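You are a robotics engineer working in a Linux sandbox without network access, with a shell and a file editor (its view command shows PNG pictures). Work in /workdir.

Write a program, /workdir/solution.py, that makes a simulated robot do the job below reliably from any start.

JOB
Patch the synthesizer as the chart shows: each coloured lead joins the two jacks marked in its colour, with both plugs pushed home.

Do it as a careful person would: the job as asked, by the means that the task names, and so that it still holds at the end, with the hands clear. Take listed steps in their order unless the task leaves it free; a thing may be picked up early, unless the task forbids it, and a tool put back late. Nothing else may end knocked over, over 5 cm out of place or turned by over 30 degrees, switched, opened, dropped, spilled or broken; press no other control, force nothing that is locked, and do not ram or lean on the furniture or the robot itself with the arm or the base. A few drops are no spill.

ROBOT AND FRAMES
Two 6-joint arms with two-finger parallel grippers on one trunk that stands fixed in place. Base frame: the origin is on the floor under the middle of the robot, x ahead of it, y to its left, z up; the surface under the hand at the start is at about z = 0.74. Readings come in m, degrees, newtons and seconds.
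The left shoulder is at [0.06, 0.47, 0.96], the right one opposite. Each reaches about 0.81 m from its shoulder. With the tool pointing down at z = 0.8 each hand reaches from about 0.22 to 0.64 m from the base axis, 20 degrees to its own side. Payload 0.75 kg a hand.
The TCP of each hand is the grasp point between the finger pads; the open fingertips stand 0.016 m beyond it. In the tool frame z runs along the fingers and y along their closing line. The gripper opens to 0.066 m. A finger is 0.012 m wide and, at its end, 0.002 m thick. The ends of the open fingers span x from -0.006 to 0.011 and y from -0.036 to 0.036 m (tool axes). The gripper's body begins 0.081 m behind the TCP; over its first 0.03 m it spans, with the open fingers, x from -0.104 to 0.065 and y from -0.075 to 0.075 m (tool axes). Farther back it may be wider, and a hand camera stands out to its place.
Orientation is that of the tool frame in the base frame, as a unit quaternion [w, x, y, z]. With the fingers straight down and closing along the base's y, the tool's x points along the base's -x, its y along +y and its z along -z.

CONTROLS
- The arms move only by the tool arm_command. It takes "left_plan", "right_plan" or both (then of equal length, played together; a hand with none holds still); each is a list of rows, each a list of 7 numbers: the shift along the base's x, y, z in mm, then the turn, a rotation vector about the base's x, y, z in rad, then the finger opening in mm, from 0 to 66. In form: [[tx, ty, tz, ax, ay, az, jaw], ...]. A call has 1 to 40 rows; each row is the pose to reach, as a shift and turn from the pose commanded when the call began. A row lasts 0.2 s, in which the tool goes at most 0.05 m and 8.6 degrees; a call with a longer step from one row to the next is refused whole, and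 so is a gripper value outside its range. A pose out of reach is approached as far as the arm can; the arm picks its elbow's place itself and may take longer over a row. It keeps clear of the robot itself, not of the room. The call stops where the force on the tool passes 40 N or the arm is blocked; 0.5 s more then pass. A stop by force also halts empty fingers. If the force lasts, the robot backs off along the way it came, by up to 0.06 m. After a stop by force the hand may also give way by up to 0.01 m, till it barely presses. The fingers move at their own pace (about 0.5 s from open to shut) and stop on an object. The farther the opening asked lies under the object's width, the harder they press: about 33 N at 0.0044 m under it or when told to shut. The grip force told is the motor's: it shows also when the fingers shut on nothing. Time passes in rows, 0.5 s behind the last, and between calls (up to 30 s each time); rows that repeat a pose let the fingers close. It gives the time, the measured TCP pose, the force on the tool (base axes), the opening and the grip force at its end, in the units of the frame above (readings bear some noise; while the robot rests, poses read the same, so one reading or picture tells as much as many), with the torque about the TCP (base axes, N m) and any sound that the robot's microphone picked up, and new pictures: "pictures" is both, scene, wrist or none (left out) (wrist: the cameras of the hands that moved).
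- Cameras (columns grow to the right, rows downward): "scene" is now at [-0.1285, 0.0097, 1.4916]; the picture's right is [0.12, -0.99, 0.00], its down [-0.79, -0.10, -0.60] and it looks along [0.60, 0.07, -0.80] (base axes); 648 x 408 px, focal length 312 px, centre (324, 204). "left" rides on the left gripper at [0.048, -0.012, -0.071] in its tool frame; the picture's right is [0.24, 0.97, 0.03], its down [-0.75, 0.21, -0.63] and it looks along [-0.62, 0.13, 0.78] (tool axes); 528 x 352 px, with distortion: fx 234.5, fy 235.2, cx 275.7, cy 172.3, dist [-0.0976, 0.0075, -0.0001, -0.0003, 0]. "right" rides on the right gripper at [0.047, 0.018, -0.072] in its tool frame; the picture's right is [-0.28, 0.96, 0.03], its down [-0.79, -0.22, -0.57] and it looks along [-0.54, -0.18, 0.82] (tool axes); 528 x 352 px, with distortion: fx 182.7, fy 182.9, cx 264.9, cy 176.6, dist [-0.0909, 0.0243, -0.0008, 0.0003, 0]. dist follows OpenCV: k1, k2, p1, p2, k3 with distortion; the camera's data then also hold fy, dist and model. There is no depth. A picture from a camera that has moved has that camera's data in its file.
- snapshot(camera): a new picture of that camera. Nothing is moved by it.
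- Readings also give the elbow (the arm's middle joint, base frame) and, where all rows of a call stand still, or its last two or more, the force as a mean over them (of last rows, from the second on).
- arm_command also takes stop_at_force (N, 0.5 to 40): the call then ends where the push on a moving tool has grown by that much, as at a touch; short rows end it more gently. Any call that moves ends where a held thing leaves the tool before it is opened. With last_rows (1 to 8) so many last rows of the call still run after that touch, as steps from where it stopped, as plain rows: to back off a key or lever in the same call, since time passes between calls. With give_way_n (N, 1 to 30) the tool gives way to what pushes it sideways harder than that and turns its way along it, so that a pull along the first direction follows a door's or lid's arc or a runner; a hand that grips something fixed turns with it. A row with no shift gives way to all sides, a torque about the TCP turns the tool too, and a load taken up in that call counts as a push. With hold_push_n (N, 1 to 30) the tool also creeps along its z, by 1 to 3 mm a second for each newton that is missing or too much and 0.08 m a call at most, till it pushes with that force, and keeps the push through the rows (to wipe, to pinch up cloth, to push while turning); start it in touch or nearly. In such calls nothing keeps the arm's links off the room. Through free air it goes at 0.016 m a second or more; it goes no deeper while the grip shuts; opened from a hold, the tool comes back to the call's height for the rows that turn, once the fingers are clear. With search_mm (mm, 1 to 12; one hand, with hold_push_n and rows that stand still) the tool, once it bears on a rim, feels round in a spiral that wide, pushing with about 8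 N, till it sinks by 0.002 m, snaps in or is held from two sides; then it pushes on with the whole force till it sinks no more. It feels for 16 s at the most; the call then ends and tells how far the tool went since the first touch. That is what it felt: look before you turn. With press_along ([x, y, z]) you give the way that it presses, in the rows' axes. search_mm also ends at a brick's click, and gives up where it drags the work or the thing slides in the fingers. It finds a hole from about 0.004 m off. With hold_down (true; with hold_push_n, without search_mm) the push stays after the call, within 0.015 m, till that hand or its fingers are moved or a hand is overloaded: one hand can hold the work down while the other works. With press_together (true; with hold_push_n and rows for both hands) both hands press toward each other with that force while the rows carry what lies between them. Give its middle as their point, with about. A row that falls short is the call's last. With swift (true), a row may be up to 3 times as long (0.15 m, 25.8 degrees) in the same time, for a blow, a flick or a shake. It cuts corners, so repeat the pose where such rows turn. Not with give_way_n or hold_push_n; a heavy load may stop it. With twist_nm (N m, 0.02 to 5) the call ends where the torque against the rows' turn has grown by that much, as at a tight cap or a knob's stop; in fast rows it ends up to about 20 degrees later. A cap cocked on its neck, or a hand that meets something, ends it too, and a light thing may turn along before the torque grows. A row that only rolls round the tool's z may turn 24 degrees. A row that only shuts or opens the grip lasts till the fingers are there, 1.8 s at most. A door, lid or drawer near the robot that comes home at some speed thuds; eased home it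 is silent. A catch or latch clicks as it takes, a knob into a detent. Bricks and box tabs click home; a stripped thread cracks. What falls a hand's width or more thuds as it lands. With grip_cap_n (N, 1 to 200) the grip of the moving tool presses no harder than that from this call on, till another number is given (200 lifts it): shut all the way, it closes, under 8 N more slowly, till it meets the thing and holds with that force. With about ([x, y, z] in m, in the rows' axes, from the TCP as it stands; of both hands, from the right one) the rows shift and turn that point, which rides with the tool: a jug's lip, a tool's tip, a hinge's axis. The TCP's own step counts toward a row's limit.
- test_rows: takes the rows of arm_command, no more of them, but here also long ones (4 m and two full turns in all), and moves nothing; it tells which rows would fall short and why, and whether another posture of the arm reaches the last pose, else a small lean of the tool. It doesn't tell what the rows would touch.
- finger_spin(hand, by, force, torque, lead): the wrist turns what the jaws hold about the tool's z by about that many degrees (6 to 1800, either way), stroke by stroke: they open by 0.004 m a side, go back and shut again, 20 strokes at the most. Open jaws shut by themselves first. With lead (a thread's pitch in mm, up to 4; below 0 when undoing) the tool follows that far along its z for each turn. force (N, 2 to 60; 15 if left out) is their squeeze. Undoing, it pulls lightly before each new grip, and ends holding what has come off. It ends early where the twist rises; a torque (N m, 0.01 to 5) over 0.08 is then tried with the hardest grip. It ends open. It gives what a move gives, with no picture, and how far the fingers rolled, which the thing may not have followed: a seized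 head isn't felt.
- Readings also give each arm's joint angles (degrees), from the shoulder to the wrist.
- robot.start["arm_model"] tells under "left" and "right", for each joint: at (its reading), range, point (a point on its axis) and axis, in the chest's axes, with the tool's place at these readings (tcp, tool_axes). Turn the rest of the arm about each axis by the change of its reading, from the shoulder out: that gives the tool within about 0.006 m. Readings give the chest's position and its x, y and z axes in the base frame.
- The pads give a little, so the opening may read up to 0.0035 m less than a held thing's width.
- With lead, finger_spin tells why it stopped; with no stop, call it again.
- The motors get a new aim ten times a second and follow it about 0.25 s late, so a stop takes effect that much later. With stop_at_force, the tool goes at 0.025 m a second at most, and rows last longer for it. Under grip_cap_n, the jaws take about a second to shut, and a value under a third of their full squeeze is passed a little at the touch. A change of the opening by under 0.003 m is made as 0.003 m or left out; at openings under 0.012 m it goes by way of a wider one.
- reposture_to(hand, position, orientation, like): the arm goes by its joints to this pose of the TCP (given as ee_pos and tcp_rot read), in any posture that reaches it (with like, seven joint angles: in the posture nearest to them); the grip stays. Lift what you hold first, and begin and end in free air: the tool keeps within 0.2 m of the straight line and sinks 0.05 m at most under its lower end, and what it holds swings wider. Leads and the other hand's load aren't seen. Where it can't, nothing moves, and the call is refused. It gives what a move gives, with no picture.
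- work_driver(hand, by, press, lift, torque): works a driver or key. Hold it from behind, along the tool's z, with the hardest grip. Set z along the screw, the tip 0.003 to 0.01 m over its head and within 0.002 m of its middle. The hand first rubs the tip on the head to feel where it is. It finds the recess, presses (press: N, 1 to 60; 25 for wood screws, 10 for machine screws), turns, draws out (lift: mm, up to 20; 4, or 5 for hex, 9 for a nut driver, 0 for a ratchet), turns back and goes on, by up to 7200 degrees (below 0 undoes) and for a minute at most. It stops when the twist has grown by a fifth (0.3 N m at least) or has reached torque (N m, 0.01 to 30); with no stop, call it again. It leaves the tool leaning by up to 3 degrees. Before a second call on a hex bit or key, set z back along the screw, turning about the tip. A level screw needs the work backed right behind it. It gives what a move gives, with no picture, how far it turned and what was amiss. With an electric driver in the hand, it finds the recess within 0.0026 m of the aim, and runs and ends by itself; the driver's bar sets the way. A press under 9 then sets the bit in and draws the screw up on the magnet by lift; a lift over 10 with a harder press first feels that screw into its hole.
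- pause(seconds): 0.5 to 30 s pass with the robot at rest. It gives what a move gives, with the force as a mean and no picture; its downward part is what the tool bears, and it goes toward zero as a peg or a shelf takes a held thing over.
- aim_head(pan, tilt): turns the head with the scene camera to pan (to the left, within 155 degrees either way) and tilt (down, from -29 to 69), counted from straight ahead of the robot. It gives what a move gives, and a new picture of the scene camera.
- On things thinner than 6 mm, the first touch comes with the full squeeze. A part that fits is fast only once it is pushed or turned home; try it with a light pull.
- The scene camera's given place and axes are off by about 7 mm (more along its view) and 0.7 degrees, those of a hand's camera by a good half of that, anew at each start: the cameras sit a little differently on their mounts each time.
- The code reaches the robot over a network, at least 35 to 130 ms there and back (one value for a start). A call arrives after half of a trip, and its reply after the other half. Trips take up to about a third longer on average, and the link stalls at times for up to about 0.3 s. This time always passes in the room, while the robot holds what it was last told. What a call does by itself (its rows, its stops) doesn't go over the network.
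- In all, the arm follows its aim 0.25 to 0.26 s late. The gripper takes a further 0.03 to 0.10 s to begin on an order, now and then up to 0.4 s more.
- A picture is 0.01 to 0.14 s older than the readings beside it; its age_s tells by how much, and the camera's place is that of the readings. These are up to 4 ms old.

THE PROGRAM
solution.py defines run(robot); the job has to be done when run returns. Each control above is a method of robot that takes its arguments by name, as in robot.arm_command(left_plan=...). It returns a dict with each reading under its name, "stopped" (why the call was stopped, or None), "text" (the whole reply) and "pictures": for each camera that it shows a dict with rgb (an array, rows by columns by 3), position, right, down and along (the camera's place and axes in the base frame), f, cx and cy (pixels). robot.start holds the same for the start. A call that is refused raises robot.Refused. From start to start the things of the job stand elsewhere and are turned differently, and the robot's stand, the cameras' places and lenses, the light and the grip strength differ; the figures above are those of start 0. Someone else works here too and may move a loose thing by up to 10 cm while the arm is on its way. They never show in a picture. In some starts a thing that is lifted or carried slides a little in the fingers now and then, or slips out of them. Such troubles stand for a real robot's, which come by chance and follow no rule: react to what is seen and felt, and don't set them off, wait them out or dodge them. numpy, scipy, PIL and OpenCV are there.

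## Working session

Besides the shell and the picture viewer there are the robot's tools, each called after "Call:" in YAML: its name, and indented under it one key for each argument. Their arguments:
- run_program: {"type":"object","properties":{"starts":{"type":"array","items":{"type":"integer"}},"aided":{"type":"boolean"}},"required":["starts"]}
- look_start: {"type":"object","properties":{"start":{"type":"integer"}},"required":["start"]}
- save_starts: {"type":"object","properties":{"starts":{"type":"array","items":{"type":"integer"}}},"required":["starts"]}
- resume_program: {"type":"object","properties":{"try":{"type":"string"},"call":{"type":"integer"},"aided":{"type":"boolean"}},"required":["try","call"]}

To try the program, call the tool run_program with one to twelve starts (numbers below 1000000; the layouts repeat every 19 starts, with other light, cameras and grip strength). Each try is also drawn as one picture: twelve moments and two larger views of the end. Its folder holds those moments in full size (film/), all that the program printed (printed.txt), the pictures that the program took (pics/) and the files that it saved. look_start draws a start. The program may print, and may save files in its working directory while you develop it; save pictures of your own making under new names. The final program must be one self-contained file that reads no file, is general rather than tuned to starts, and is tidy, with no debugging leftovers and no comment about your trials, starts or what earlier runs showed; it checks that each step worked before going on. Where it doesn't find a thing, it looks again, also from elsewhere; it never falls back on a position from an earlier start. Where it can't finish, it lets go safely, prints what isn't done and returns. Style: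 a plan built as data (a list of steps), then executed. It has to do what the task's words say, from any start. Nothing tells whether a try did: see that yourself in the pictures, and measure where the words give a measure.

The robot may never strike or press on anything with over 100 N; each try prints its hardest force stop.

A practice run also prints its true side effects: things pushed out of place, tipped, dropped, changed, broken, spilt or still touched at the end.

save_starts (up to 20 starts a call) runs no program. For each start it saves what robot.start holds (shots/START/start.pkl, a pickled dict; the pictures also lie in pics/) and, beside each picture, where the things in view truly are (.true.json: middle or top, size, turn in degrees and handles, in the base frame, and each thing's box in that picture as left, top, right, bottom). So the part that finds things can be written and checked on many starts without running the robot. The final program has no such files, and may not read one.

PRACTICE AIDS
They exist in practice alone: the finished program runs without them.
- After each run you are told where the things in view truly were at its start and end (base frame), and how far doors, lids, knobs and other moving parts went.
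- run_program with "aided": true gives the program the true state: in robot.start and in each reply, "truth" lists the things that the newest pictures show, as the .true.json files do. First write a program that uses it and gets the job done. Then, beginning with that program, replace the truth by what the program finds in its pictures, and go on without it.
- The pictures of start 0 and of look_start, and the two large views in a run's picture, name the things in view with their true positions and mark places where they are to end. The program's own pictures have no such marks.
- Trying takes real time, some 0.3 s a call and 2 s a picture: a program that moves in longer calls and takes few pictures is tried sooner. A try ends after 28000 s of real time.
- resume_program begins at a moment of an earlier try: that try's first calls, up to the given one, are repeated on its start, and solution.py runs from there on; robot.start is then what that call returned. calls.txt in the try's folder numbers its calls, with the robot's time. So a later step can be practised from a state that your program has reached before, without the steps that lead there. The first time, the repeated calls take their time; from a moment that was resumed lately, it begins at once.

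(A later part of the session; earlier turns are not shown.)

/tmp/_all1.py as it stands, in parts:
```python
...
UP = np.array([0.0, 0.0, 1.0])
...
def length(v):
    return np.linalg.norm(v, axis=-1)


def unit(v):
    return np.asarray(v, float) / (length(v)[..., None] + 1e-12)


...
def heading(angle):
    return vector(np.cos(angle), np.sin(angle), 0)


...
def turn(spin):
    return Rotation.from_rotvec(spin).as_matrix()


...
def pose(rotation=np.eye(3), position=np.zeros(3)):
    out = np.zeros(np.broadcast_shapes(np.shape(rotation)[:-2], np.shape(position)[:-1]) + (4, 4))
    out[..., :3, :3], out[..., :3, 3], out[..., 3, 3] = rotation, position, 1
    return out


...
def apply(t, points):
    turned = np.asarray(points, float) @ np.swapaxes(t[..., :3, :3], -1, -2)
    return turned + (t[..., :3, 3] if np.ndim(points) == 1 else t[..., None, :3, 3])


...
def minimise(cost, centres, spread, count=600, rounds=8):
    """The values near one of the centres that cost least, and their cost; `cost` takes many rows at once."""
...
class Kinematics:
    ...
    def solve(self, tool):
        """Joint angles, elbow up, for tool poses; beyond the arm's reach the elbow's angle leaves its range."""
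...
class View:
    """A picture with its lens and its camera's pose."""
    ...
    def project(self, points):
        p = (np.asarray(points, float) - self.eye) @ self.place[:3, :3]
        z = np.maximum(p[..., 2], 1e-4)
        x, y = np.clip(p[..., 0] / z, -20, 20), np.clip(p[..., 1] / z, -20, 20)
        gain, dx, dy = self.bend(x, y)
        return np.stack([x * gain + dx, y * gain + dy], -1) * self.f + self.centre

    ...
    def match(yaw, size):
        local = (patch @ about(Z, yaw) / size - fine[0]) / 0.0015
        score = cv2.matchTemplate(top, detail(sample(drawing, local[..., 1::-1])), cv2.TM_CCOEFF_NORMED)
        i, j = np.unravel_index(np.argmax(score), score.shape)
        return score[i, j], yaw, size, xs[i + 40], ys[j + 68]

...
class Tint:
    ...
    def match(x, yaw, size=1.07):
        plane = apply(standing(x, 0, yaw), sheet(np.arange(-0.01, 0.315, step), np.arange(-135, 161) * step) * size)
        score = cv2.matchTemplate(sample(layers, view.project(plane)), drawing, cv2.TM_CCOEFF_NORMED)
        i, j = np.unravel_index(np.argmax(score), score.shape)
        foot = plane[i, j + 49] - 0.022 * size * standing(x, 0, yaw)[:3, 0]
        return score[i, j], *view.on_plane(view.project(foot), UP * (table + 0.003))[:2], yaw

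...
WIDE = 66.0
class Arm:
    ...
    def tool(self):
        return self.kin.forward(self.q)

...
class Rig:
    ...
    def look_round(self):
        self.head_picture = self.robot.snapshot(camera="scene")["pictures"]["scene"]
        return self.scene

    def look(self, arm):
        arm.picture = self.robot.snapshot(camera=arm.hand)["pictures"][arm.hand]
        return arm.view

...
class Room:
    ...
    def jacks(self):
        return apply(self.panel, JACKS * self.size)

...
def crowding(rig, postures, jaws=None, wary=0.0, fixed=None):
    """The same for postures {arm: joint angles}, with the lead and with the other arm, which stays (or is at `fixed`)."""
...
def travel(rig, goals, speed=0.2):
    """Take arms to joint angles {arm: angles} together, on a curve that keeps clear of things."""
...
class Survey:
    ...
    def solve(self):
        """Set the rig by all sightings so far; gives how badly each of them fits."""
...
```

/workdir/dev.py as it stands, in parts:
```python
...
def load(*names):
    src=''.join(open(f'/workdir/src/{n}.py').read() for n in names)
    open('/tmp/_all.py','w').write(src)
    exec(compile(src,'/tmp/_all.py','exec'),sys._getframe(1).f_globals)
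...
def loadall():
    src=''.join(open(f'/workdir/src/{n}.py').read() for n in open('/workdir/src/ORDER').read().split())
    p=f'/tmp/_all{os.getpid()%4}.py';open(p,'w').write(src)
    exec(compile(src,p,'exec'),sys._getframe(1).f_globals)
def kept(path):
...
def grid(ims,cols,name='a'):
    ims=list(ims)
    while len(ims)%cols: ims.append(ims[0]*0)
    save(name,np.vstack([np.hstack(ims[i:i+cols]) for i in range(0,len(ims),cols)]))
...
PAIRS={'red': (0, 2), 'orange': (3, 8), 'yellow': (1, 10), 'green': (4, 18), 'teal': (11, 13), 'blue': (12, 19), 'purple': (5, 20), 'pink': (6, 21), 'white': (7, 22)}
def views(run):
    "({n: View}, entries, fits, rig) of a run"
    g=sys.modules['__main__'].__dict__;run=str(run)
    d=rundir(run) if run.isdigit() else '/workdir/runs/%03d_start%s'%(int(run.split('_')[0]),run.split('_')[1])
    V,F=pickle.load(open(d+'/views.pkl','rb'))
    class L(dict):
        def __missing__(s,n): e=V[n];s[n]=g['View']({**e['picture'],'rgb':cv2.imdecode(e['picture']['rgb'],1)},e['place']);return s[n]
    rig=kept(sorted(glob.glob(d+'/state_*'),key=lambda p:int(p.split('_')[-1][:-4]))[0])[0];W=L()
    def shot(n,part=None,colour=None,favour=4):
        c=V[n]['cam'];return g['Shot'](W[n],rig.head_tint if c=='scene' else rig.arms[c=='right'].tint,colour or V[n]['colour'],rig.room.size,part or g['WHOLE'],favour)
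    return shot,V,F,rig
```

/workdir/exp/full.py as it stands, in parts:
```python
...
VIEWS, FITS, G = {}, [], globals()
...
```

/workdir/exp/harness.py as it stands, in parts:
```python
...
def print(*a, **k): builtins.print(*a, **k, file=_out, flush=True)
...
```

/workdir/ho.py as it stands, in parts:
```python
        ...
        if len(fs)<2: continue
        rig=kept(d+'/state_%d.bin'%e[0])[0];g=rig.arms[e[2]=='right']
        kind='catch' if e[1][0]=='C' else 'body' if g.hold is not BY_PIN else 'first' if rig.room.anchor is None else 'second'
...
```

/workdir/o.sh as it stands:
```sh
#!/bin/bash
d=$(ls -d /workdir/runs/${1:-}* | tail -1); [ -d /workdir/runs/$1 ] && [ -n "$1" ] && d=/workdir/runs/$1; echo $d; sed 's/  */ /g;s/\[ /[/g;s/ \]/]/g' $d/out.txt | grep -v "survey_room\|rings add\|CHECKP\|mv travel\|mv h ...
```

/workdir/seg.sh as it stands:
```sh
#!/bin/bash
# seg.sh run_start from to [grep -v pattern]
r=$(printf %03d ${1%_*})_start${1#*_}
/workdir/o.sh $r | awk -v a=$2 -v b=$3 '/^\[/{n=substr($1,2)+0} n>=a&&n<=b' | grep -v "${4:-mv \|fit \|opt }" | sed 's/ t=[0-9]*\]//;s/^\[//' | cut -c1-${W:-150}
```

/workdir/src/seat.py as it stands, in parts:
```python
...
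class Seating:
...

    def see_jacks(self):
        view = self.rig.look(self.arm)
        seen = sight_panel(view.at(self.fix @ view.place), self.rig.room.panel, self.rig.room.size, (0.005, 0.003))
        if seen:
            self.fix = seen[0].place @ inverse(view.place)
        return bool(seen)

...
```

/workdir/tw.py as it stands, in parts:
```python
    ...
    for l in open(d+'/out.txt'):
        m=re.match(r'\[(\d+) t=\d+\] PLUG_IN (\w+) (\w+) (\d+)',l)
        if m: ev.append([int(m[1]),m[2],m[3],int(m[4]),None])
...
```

View /workdir/v/a.png

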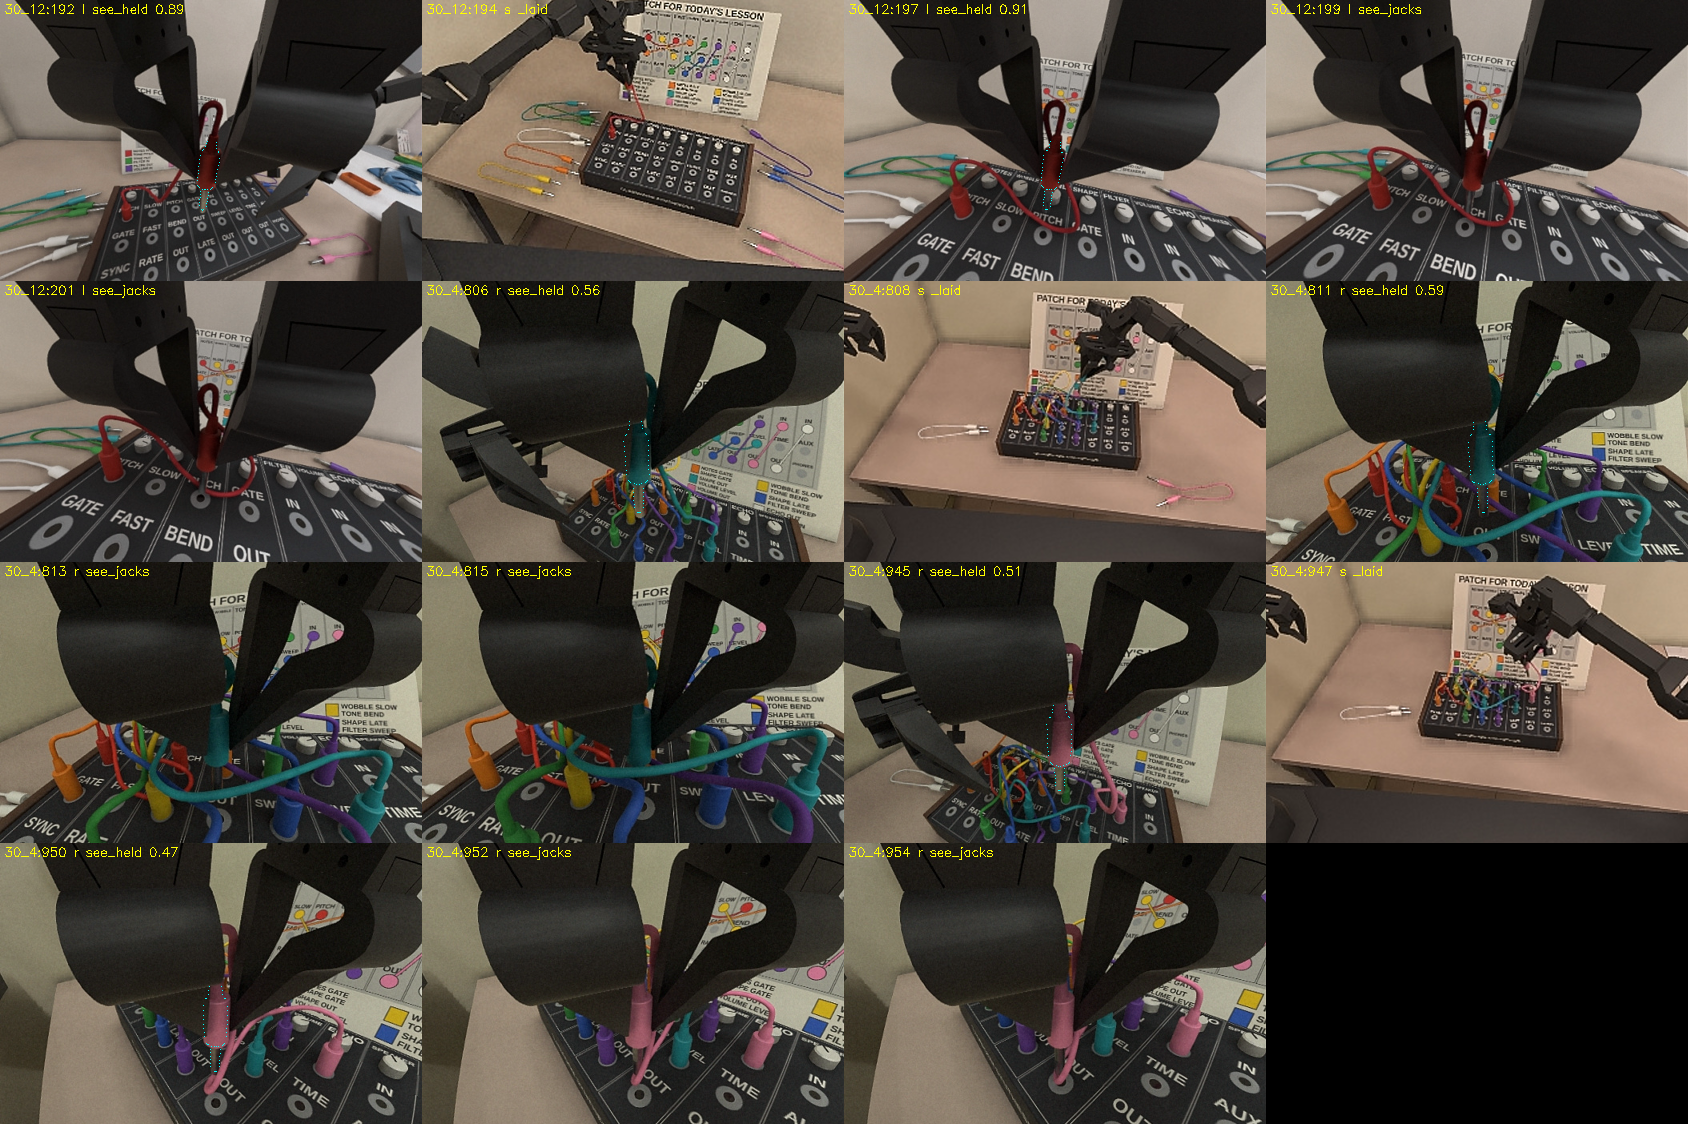

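```bash
cd /workdir && cat > pr.py <<'E'
import sys,glob,re
# pr.py RUN start : depth/force series of each push
for a in sys.argv[1:]:
    r,s=a.split('_');out=[]
    for l in open('/workdir/runs/%03d_start%s/out.txt'%(int(r),s)):
        m=re.match(r'\[(\d+) t=\d+\] PLUG_IN (\w)\w+ (\w\w\w)\w* (\d+)',l)
        if m: out.append('\n%s %s %s%s:'%(a,m[2],m[3],m[4]))
        m=re.search(r'@ press ([\d.]+) \((.*)\) (SNAP)? ?\S+ \S+ (\S+) lean .* F \S+ \S+ (\S+)',l)
        if m and (m[2] or m[1]=='0.0'): out.append('%.0f/%s%s'%(-float(m[4]),m[5],'*' if m[3] else ''))
    print(' '.join(out))
E
python pr.py 30_12 30_4 29_0 29_2; ls runs/030_start4 | head -30; tail -c 1500 runs/030_start4/printed.txt
```

```text
30_12 l red0: 17/12 23/14 29/15 32/18* 32/-0* 
30_12 l red2: 20/15 27/16 28/20 31/22 34/22 37/24 37/28 37/22 37/26 38/32 37/29 38/30 37/-0

30_4 l red0: 18/12 23/16 28/15 31/17* 32/2* 
30_4 l red2: 19/13 24/14 28/14 32/15* 32/1* 
30_4 l ora8: 24/14 31/16* 31/-0* 
30_4 l ora3: 19/14 19/19 20/25 33/15* 34/-0* 
30_4 l yel1: 17/13 19/17 26/19 28/21 30/25* 31/2* 
30_4 l yel10: 18/14 23/15 29/13 32/20* 32/2* 
30_4 r gre4: 17/15 20/18 20/16 23/19 25/19 30/22 32/26* 32/0* 
30_4 r gre18: 18/11 29/12 32/11* 32/2* 
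30_4 r blu12: 19/13 25/16 30/14* 30/3* 
30_4 r blu19: 20/16 20/24 21/25 31/22 35/25* 35/3* 
30_4 r pur5: 20/12 30/11* 30/-0* 
30_4 r pur20: 19/13 28/15 32/18* 32/-0* 
30_4 r tea13: 18/11 21/17 26/16 29/16 32/18* 32/1* 
30_4 r tea11: 18/13 20/20 21/20 26/24 26/26 28/27 29/31 29/29 29/25 30/30 31/27 32/29 32/29 33/29 32/-0 
30_4 r pin6: 26/11 31/19* 31/3* 
30_4 r pin21: 19/15 28/11 29/21 29/22 30/26 36/24 37/30 37/32 38/30 38/28 38/29 37/8

29_0 l red0: 18/13 26/14 29/19* 28/4* 
29_0 l red2: 17/10 19/19 20/22 27/19 30/19* 29/1* 
29_0 l ora8: 18/13 25/15 29/17* 28/-1* 
29_0 l ora3: 18/11 26/11 27/19 28/21 29/26 29/28 32/25* 31/3* 
29_0 l yel1: 18/15 21/18 24/17 26/19 28/20* 28/0* 
29_0 l yel10: 20/20 26/15 30/19* 29/8* 
29_0 l gre18: 18/11 21/16 26/16 30/18* 29/1* 
29_0 l gre4: 15/10 19/19 19/18 29/18* 28/-6* 
29_0 l blu19: 19/17 25/16 29/17* 28/0* 
29_0 l blu12: 18/14 19/16 24/16 30/20* 29/0* 
29_0 l pur20: 18/12 18/17 24/20 27/18* 27/2* 
29_0 l pur5: 16/14 19/17 19/20 23/18 25/20 29/22* 28/2* 
29_0 l tea11: 15/12 20/16 23/19 26/17 27/20 28/24 29/26 32/28* 30/1* 
29_0 l tea13: 18/12 19/15 30/17* 29/-0* 
29_0 r pin6: 17/13 22/18 27/16 28/17* 28/2* 
29_0 r pin21: 20/14 21/13 29/19* 29/2* 
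29_0 r whi7: 18/16 25/16 27/22* 27/5* 
29_0 r whi22: 18/16 26/14 28/21* 28/1*

29_2 l red0: 18/13 21/18 24/17 26/17 30/16 32/18* 32/2* 
29_2 l red2: 19/12 25/14 31/12* 31/0* 
29_2 l ora8: 19/11 26/10 31/11* 31/0* 
29_2 l ora3: 17/9 20/18 24/16 28/16 31/18* 31/0* 
29_2 l yel1: 16/13 19/18 23/16 28/16 30/17 31/20* 31/2* 
29_2 l yel10: 19/15 25/14 30/14 32/23* 32/-3* 
29_2 l gre18: 17/7 22/14 28/14 31/17* 31/1* 
29_2 l gre4: 19/9 23/12 31/13* 31/-2* 
29_2 l blu19: 19/13 21/19 26/17 32/18* 32/0* 
29_2 l blu12: 18/9 21/12 29/9 32/19* 32/-6* 
29_2 l pur20: 18/11 19/13 26/17 28/20 30/26 31/32 31/30 32/27 35/29 36/30 36/32 36/32 36/30 35/-0 
29_2 l pur5: 19/14 25/15 31/16* 31/2* 
29_2 l tea11: 22/16 28/17 32/19* 32/4* 
29_2 l tea13: 19/9 23/12 32/11* 32/-1* 
29_2 l pin21: 20/17 20/16 26/18 32/18* 32/0* 
29_2 l pin6: 18/11 22/15 27/15 32/17* 32/2*
calls.txt
film
film.png
log.pkl
out.txt
pics
printed.txt
solution.py
state_101.bin
state_1032.bin
state_1087.bin
state_1143.bin
state_1199.bin
state_120.bin
state_142.bin
state_154.bin
state_178.bin
state_193.bin
state_203.bin
state_215.bin
state_234.bin
state_253.bin
state_265.bin
state_289.bin
state_304.bin
state_314.bin
state_326.bin
state_345.bin
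state_368.bin
state_380.bin
```

```bash
cd /workdir && cat > oc.py <<'E'
from dev import *; loadall(); import re
# oc.py cols which RUN[_START]... : last wrist view before each first(0)/second(1) plug goes in
cols,which=int(sys.argv[1]),sys.argv[2];ims=[]
for a in sys.argv[3:]:
  r,s=(a.split('_')+['*'])[:2]
  for d in sorted(glob.glob('/workdir/runs/%03d_start%s'%(int(r),s)),key=lambda p:int(p.split('start')[1])):
    V,F=pickle.load(open(d+'/views.pkl','rb'));ev=[(int(m[1]),m[2],m[3],int(m[4])) for m in (re.match(r'\[(\d+) t=\d+\] PLUG_IN (\w+) (\w+) (\d+)',l) for l in open(d+'/out.txt')) if m]
    for e in ev:
        rig=kept(d+'/state_%d.bin'%e[0])[0]
        if str(int(rig.room.anchor is not None)) not in which: continue
        ns=[n for n in V if n>e[0] and V[n]['who']=='see_jacks'][:2]
        if len(ns)<2: continue
        x=V[ns[1]];v=View({**x['picture'],'rgb':cv2.imdecode(x['picture']['rgb'],1)},x['place']);c=v.project(rig.room.jacks[e[3]]);k=.62*234/v.f[0]
        M=np.array([[-k,0,130+k*c[0]],[0,-k,125+k*c[1]]]);im=cv2.warpAffine(v.rgb,M,(260,180),flags=cv2.INTER_AREA);im=np.uint8(255*(im/255)**.7)
        cv2.circle(im,(130,125),2,(0,255,255),-1);cv2.putText(im,'%s_%s %s %s%d'%(r,d.split('start')[1],e[1][0],e[2][:3],e[3]),(4,13),0,.42,(255,255,0),1);ims.append((PAIRS and list(PAIRS).index(e[2]),im))
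grid([im for _,im in sorted(ims,key=lambda t:t[0])],cols)
E
python oc.py 7 1 29 30
```

```text
(no output)
```

View /workdir/v/a.png

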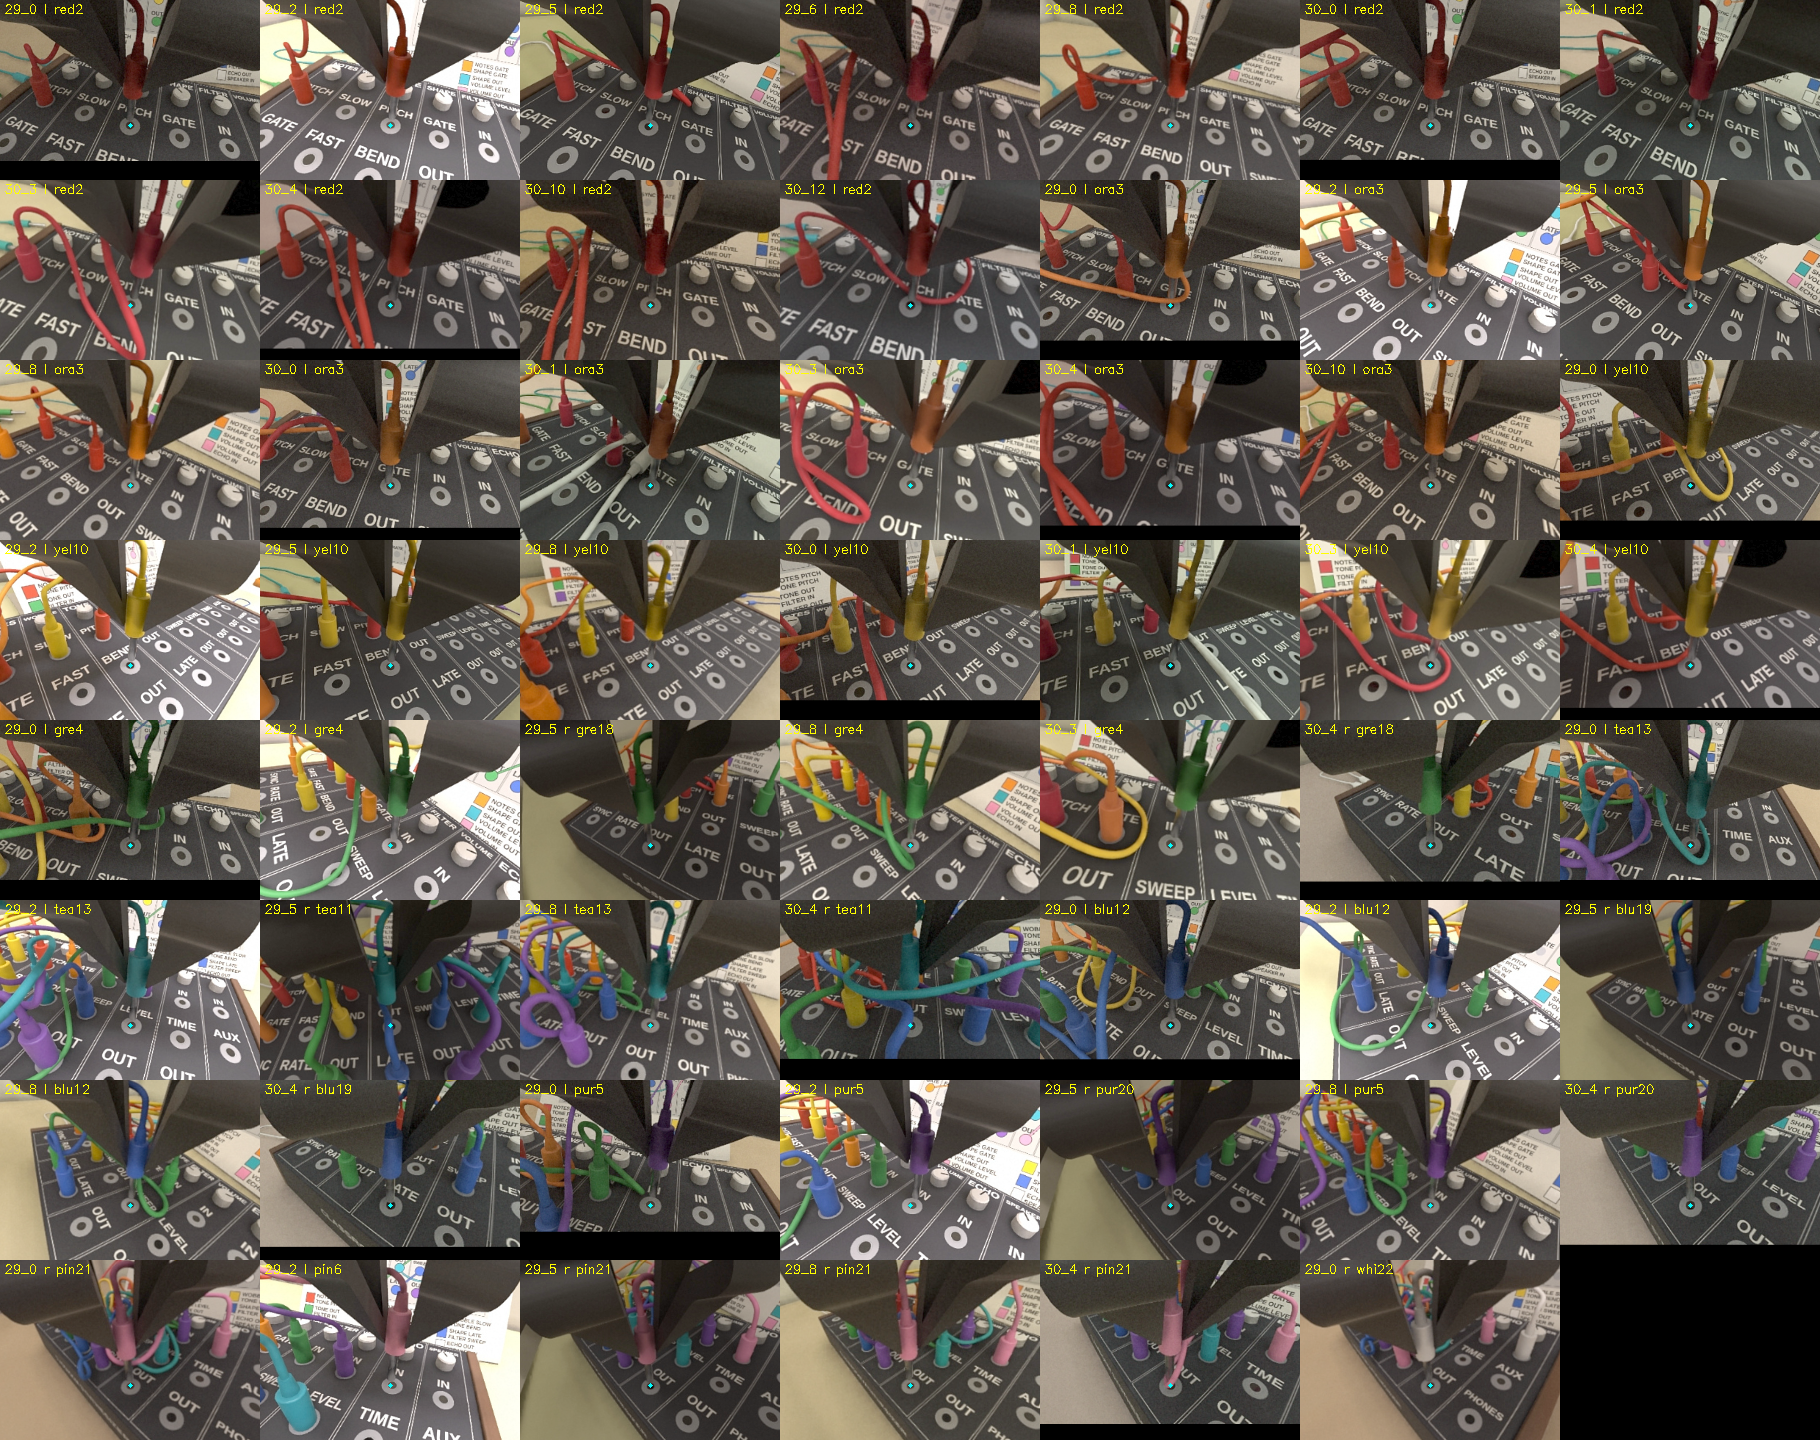

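```bash
cd /workdir && W=150 ./seg.sh 30_1 175 194 "fit "; W=150 ./seg.sh 30_0 474 486 "fit "; W=170 ./seg.sh 30_3 506 520 "fit "; python vw.py 4 0.8 30_1:175-193 30_10:191-209
```

```text
175 mv plug_in l 438 108 898 e 0.0 1.1 -2.6 F 6 -6 -2 o 22.8
175 PICK_UP orange left
177 rings overlook 22
181 loose [('364 310 747', 0.66), ('340 256 746', 0.61), ('393 332 745', 0.55), ('350 295 746', 0.45)]
181 opt plan_picks 2.7 1.32 -0.02 -0.11 -0.00 0.00 cpu 0.1
181 opt plan_picks 1.2 1.33 0.00 0.01 -0.00 0.00 cpu 0.1
181 chosen 7.7 left 364 310 747 entry 0 23.299999999999997
183 mv pick_up l 379 320 787 e -0.5 0.3 0.2 F 0 -0 3 o 34.0
185 mv pick_up l 379 319 772 e -0.2 0.5 -0.3 F -1 0 2 o 34.0
187 mv pick_up l 381 319 772 e 0.6 0.2 -0.3 F 4 -1 -5 o 23.0
188 mv pick_up l 380 319 759 e 0.2 -0.0 0.1 F -1 0 3 o 23.0
189 grip l 0 12.8 F -4 1 2
189 closed held 15.6 0.0 13.9 phi 75.3
190 mv pick_up l 379 318 803 e -0.7 0.2 -0.3 F 2 0 -6 o 12.8
190 HAND_OVER left orange
190 opt plan_meeting 0.0 0.41 -0.04 1.20 -0.11 0.41 -0.88 1.88 1.25 cpu 0.3
191 >> ['heard: thud']
474 @ press 22.0 (np.float64(0.0),) -1.0 0.2 -27.5 lean 0.0 0.3 F 4 -2 24
475 >> ['heard: snap']
475 @ press 22.0 (np.float64(0.0),) SNAP -1.4 -0.1 -29.7 lean -0.3 -0.1 F -8 4 24
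476 @ press 0.0 () SNAP -1.5 -0.1 -28.4 lean -0.1 0.3 F 3 -1 0
477 grip l 23 23.0 F 1 -1 -0
478 mv plug_in l 541 210 880 e -10.3 -6.5 -17.9 F 11 -8 -10 o 23.4
478 HAND_OVER right yellow
478 opt plan_meeting 0.0 0.35 0.12 0.93 -0.00 0.00 1.57 -0.87 0.40 cpu 0.2
479 >> ['stopped in row 10 (left hand): the force on the tool passed its limit at 40 N (the readings are from after the stop); the commanded pose is n
TROUBLE a move was stopped: stopped in row 10 (left hand): the force on the tool passed its limit at 40 N (the readings are from after the stop); the 
479 RECOVER
480 mv recover l 455 207 894 e -2.3 11.3 -36.0 F 6 -2 -30 o 44.2
482 mv recover r 425 51 962 e 4.0 4.7 16.3 F 7 9 -1 o 4.8
483 HAND_OVER right yellow
483 opt plan_meeting 0.0 0.35 0.12 0.93 -0.00 0.00 1.57 -0.87 0.40 cpu 0.2
506 @ press 14.0 (0.0,) -1.0 1.1 -19.5 lean -0.2 -0.1 F -2 3 20
507 >> ['heard: snap']
507 @ press 18.0 (np.float64(0.0),) SNAP -1.2 1.2 -29.3 lean -0.4 0.0 F 2 -2 18
508 @ press 0.0 () SNAP -0.8 0.3 -30.3 lean -0.1 -0.1 F 3 -2 -1
509 grip l 23 23.2 F -1 2 -0
510 mv plug_in l 500 3 878 e -5.8 1.1 -31.1 F 19 -24 -12 o 23.2
510 PICK_UP blue right
511 >> ['stopped in row 4 (left hand): the force on the tool passed its limit at 40 N (the readings are from after the stop); the commanded pose is now the measured one']
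TROUBLE a move was stopped: stopped in row 4 (left hand): the force on the tool passed its limit at 40 N (the readings are from after the stop); the commanded pose is now
511 RECOVER
512 mv recover l 482 41 872 e -8.1 -5.7 -49.1 F 17 -22 -30 o 23.2
513 >> ['stopped (left hand): the force on the tool passed its limit at 40 N (the readings are from after the stop); the commanded pose is now the measured one']
514 PICK_UP blue right
515 >> ['stopped in row 4 (left hand): the force on the tool passed its limit at 40 N (the readings are from after the stop); the commanded pose is now the measured one']
TROUBLE a move was stopped: stopped in row 4 (left hand): the force on the tool passed its limit at 40 N (the readings are from after the stop); the commanded pose is now
515 RECOVER
516 >> ['stopped in row 7 (left hand): the force on the tool passed its limit at 40 N (the readings are from after the stop); the commanded pose is now the measured one']
 File "solution.py", line 1976, in advance
 checkpoint((rig, PLAN)); return _advance(rig, step, *a)
 File "solution.py", line 1827, in advance
 pick_up(rig, step.colour, worker)
 File "solution.py", line 1968, in w
 note(name.upper(), *[getattr(x, "hand", x) for x in a if isinstance(x, (str, int, Arm))]); return f(rig, *a, **k)
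 File "solution.py", line 1371, in pick_up
 overlook(rig)
 File "solution.py", line 1230, in overlook
 travel(rig, {arm: parked(arm) for arm in rig.arms})
 File "solution.py", line 1064, in travel
 rig.move({arm: q[0] for arm, q in curves(values[None]).items()}, speed)
 File "solution.py", line 1920, in w
 t0 = time.process_time(); r = f(*a, **k); after(_caller(), r, time.process_time() - t0, *a, **k); return r
 File "solution.py", line 871, in move
 self.play({arm: np.column_stack([np.interp(times, clock, joint) for joint in joints.T])
 for arm, joints in zip(paths, dense)})
 File "solution.py", line 856, in play
 self.command({arm: arm.aims(path[part], np.broadcast_to(loads, (count, 6))[part]) for arm, path in paths.items()})
 File "solution.py", line 849, in command
 raise Trouble("a move was stopped: %s" % reply["stopped"])
<run_path>.Trouble: a move was stopped: stopped in row 4 (left hand): the force on the tool passed its limit at 40 N (the readings are from after the stop); the commanded
During handling of the above exception, another exception occurred:
Traceback (most recent call last):
 File "solution.py", line 1892, in run
 main(PROXY, _Unpickler(io.BytesIO(zlib.decompress(base64.b64decode(STATE)))).load() if STATE else None)
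 File "solution.py", line 1985, in main
 if not carry_out(rig, step): print("GAVE UP", step.colour); break
 File "solution.py", line 1848, in carry_out
 recover(rig)
 File "solution.py", line 1968, in w
 note(name.upper(), *[getattr(x, "hand", x) for x in a if isinstance(x, (str, int, Arm))]); return f(rig, *a, **k)
 File "solution.py", line 1836, in recover
 rig.go(arm, shifted(arm.tool, UP * 0.03 - arm.tool[:3, 2] * 0.03))
 File "solution.py", line 878, in go
 self.move({arm: arm.straight(*tools)}, speed, free)
 File "solution.py", line 1920, in w
 t0 = time.process_time(); r = f(*a, **k); after(_caller(), r, time.process_time() - t0, *a, **k); return r
 File "solution.py", line 871, in move
 self.play({arm: np.column_stack([np.interp(times, clock, joint) for joint in joints.T])
 File "solution.py", line 856, in play
 self.command({arm: arm.aims(path[part], np.broadcast_to(loads, (count, 6))[part]) for arm, path in paths.items()})
 File "solution.py", line 849, in command
 raise Trouble("a move was stopped: %s" % reply["stopped"])
<run_path>.Trouble: a move was stopped: stopped in row 7 (left hand): the force on the tool passed its limit at 40 N (the readings are from after the stop); the commanded
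```

View /workdir/v/a.png

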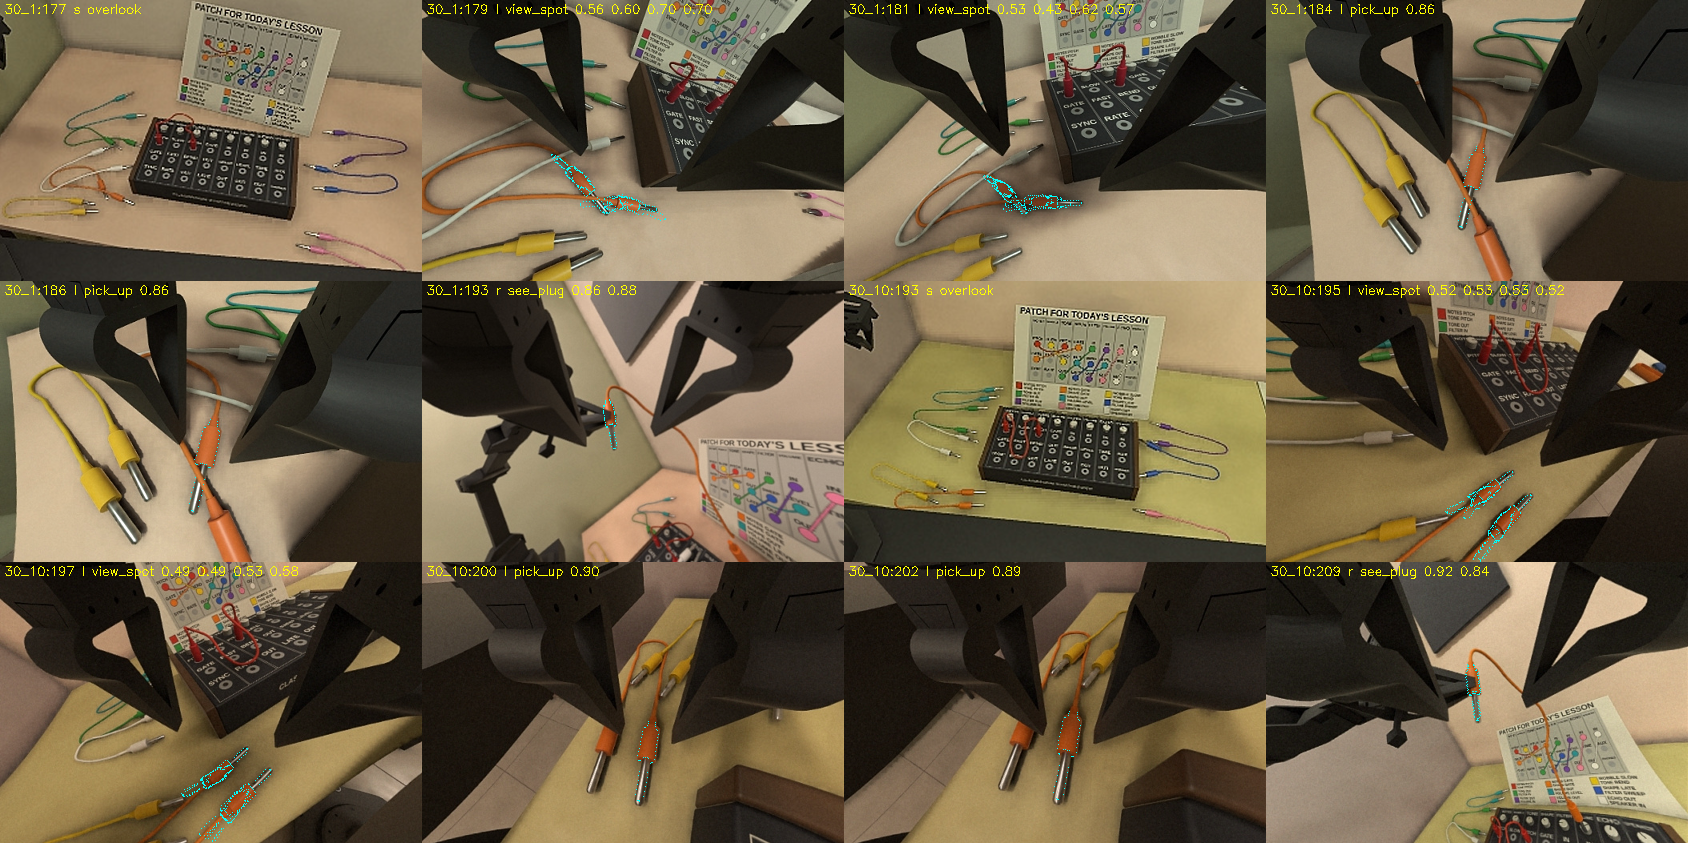

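```bash
cd /workdir && ls runs/030_start3/film | tail -5; python vw.py 4 0.8 30_3:478-497 30_0:455-463 30_0:484-490; python - <<'E'
import cv2,glob,numpy as np
a=cv2.imread('/workdir/v/a.png');f=sorted(glob.glob('/workdir/runs/030_start3/film/*'));print([(x.split('/')[-1],cv2.imread(x).shape) for x in f[-3:]])
E
```

```text
07_446s.png
08_512s.png
09_582s.png
10_711s.png
11_788s.png
[('09_582s.png', (400, 640, 3)), ('10_711s.png', (400, 640, 3)), ('11_788s.png', (400, 640, 3))]
```

View /workdir/v/a.png

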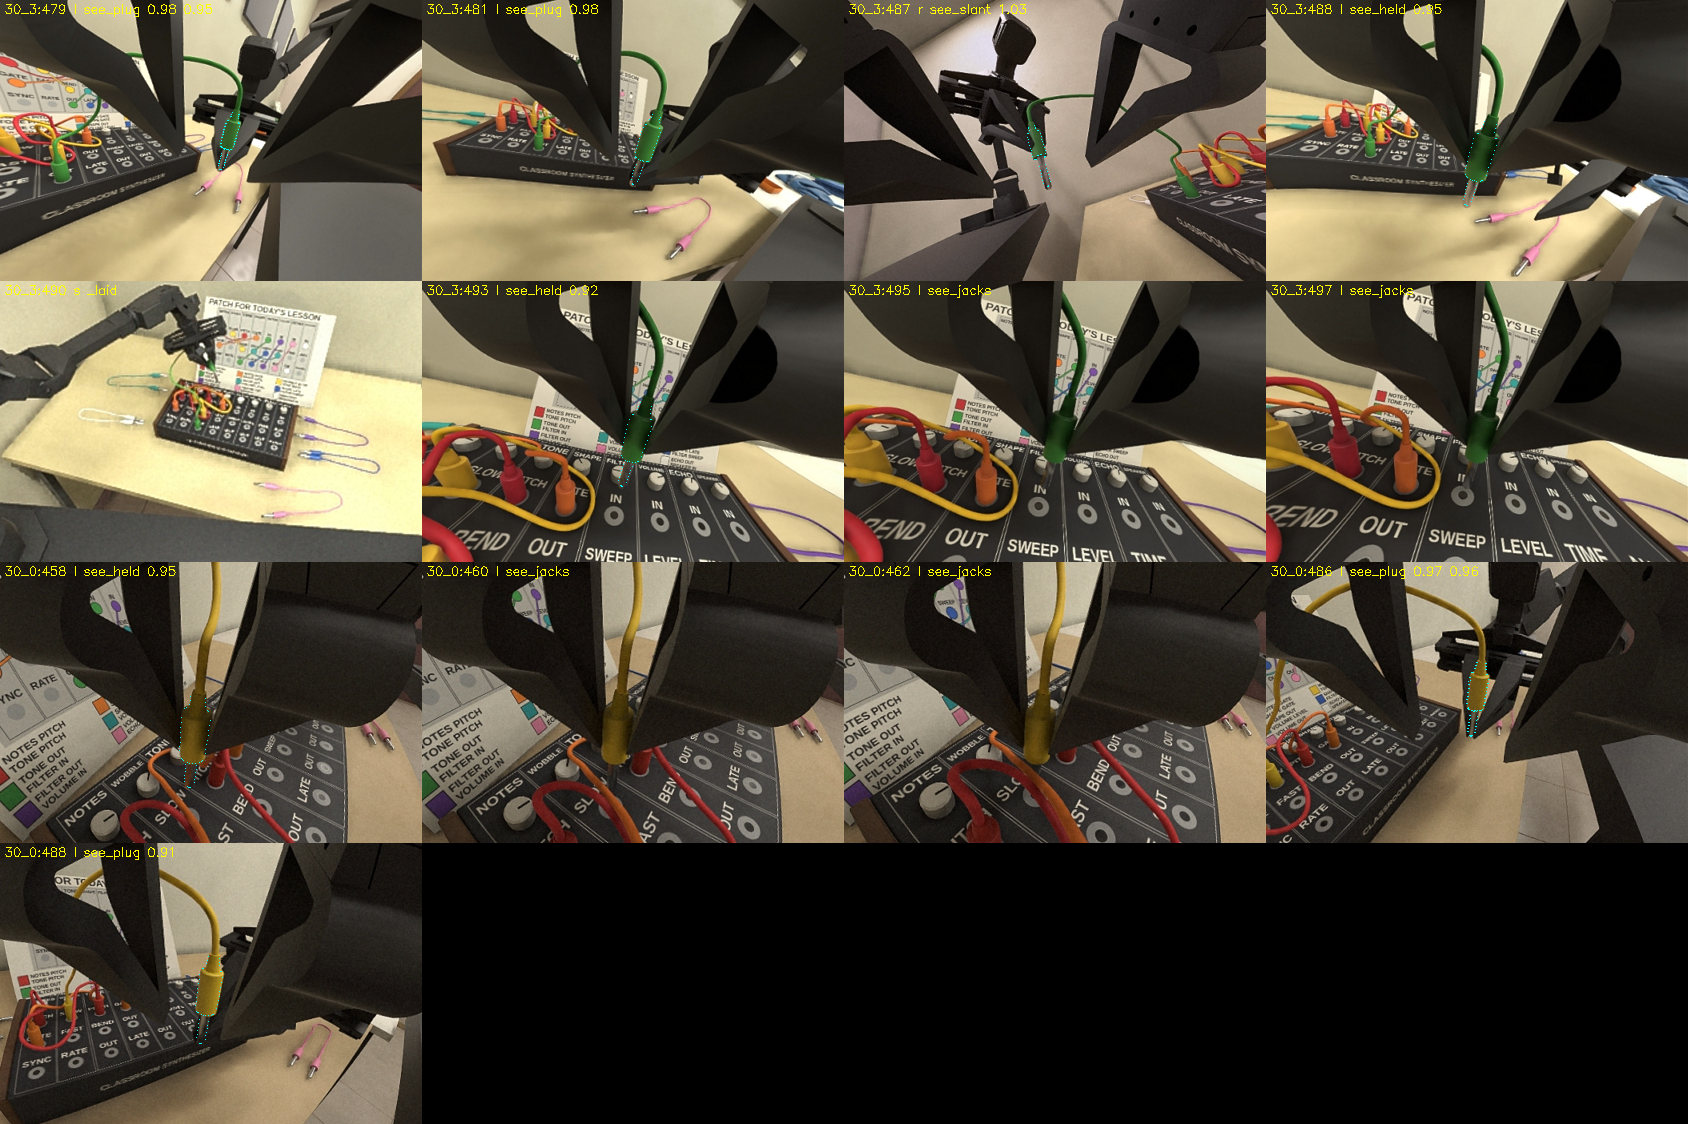

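```bash
cd /workdir && python - <<'E'
import cv2,glob,numpy as np
f=cv2.imread('/workdir/runs/030_start3/film.png');print(f.shape)
h=f.shape[0];a=f[int(h*.58):]
cv2.imwrite('/workdir/v/a.png',a)
E
```

```text
(1000, 1280, 3)
```

View /workdir/v/a.png

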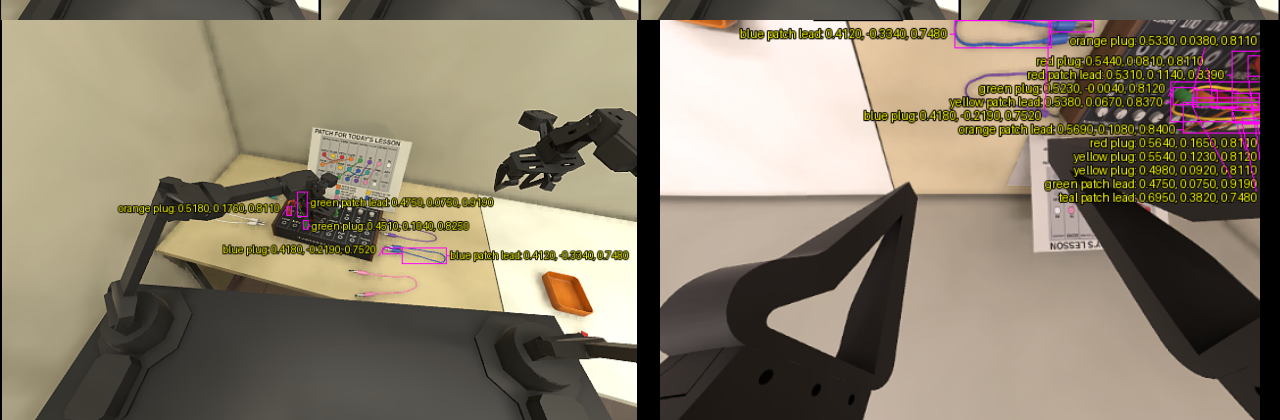

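```bash
cd /workdir && cat build.py; ls exp; cat > exp/snag.py <<'E'
def peer(rig, arm, spot, eye):
    def tools(v):
        return pose(turn(v[..., 3:6]) @ arm.tool[:3, :3], v[..., :3])
    def cost(v):
        cam = tools(v) @ arm.mount
        want = unit(cam[:, :3, 2] * 1 + tools(v)[:, :3, 0] * 0.55)
        return crowding(rig, {arm: arm.kin.solve(tools(v))}, wary=0.02) + (length(cam[:, :3, 3] - eye) / 0.03) ** 2 + (length(unit(spot - cam[:, :3, 3]) - want) / 0.1) ** 2
    arm.jaw = WIDE
    travel(rig, {arm: arm.kin.solve(tools(minimise(cost, [*eye, 0, 0, 0], [.05, .05, .05, .7, .7, .7], 1000, 14)[0]))})
    rig.look(arm)
def main(robot, state):
    global PLAN
    rig, PLAN = state
    try:
        l, r = rig.arms
        rig.look(l); rig.look_round()
        spot = apply(l.tool, [0, 0, -0.07])
        for a, h in ((-2.3, 0.02), (-1.6, 0.02), (-1.0, 0.02), (-1.5, 0.12)):
            peer(rig, r, spot, spot + heading(a) * 0.22 + UP * h)
    finally:
        pickle.dump((VIEWS, FITS), open("views.pkl", "wb"))
E
```

```text
import sys,base64,os
# build.py exp [try call]
open('/workdir/solution.py','w').write('def run(robot): print("BUILD FAILED")')
mods=open('/workdir/src/ORDER').read().split()
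s=''.join(open(f'/workdir/src/{m}.py').read() for m in mods)
s+=''.join(open(f'/workdir/exp/{e}.py').read() for e in ['harness']+sys.argv[1].split(','))
if len(sys.argv)>2:
    s+=f"\nRESUME_CALL={sys.argv[3]}\nSTATE={base64.b64encode(open(f'/workdir/runs/{sys.argv[2]}/state_{sys.argv[3]}.bin','rb').read())!r}\n"
else: s+="\nRESUME_CALL=0\nSTATE=None\n"
s+="LEADS=%s\n"%os.environ.get('LEADS',9)
open('/workdir/solution.py','w').write(s)
compile(s,'solution.py','exec')
base.py
e1.py
e10.py
e11.py
e12.py
e13.py
e2.py
e3.py
e4.py
e5.py
e6.py
e7.py
e8.py
e9.py
fine.py
full.py
harness.py
ins.py
```

```bash
cd /workdir && python build.py full,snag 030_start3 510
```

```text
(no output)
```

Call:
resume_program:
  try: "030_start3"
  call: 510

```text
start 3: the program ran to its end; ended at 800 s after 10 calls; force stops 0; side effects: patch green is still touched; picture: runs/031_start3/film.png
truly, at the start (base frame, m): red patch lead middle [0.265, -0.342, 0.748]; red plug middle [0.336, -0.243, 0.752], turned -24.0 degrees; red plug middle [0.358, -0.292, 0.752], turned -55.0 degrees; orange patch lead middle [0.465, 0.433, 0.748]; orange plug middle [0.418, 0.333, 0.752], turned 121.0 degrees; orange plug middle [0.441, 0.319, 0.752], turned -6.0 degrees; yellow patch lead middle [0.363, 0.347, 0.748]; yellow plug middle [0.31, 0.246, 0.752], turned -4.0 degrees; yellow plug middle [0.344, 0.235, 0.752], turned -7.0 degrees; green patch lead middle [0.583, 0.421, 0.748]; green plug middle [0.547, 0.323, 0.752], turned 172.0 degrees; green plug middle [0.562, 0.304, 0.752], turned 2.0 degrees; teal patch lead middle [0.694, 0.382, 0.748]; teal plug middle [0.658, 0.266, 0.752], turned -4.0 degrees; teal plug middle [0.729, 0.274, 0.752], turned 12.0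 degrees; blue patch lead middle [0.405, -0.334, 0.748]
truly, at the end (base frame, m): red patch lead middle [0.532, 0.113, 0.839]; red plug middle [0.566, 0.164, 0.811], turned 56.0 degrees; red plug middle [0.545, 0.079, 0.811], turned 151.0 degrees; orange patch lead middle [0.57, 0.106, 0.84]; orange plug middle [0.52, 0.175, 0.811], turned 108.0 degrees; orange plug middle [0.535, 0.037, 0.811], turned 20.0 degrees; yellow patch lead middle [0.539, 0.069, 0.836]; yellow plug middle [0.555, 0.121, 0.812], turned 67.0 degrees; yellow plug middle [0.499, 0.091, 0.811], turned -15.0 degrees; green patch lead middle [0.486, 0.056, 0.92]; green plug middle [0.524, -0.005, 0.812], turned -1.0 degrees; green plug middle [0.453, 0.102, 0.811], turned 118.0 degrees; teal patch lead middle [0.695, 0.382, 0.748]; teal plug middle [0.661, 0.266, 0.752], turned 38.0 degrees; teal plug middle [0.729, 0.274, 0.752], turned 14.0 degrees; blue patch lead middle [0.412, -0.334, 0.748]
```

```bash
cd /workdir; cat > sn.py <<'E'
from dev import *; loadall()
d='/workdir/runs/031_start3';V,F=pickle.load(open(d+'/views.pkl','rb'));rig=kept('/workdir/runs/030_start3/state_510.bin')[0];T=rig.arms[0].tool;ims=[]
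for n,x in V.items():
    v=View({**x['picture'],'rgb':cv2.imdecode(x['picture']['rgb'],1)},x['place']);p=apply(T,[0,0,-.06]);c=v.project(p);k=length(p-v.eye)/v.f[0]/.0005
    if x['cam']=='left': c=np.array([264,176]);k=1
    s=k if x['cam']=='scene' else -k
    im=cv2.warpAffine(v.rgb,np.array([[s,0,250-s*c[0]],[0,s,210-s*c[1]]]),(500,420),flags=cv2.INTER_CUBIC);ims.append(np.uint8(255*(im/255)**.6))
grid(ims,3)
E
python sn.py
```

```text
Traceback (most recent call last):
  File "/workdir/sn.py", line 7, in <module>
    im=cv2.warpAffine(v.rgb,np.array([[s,0,250-s*c[0]],[0,s,210-s*c[1]]]),(500,420),flags=cv2.INTER_CUBIC);ims.append(np.uint8(255*(im/255)**.6))
cv2.error: OpenCV(4.12.0) /io/opencv/modules/imgproc/src/imgwarp.cpp:2729: error: (-215:Assertion failed) (M0.type() == CV_32F || M0.type() == CV_64F) && M0.rows == 2 && M0.cols == 3 in function 'warpAffine'
```

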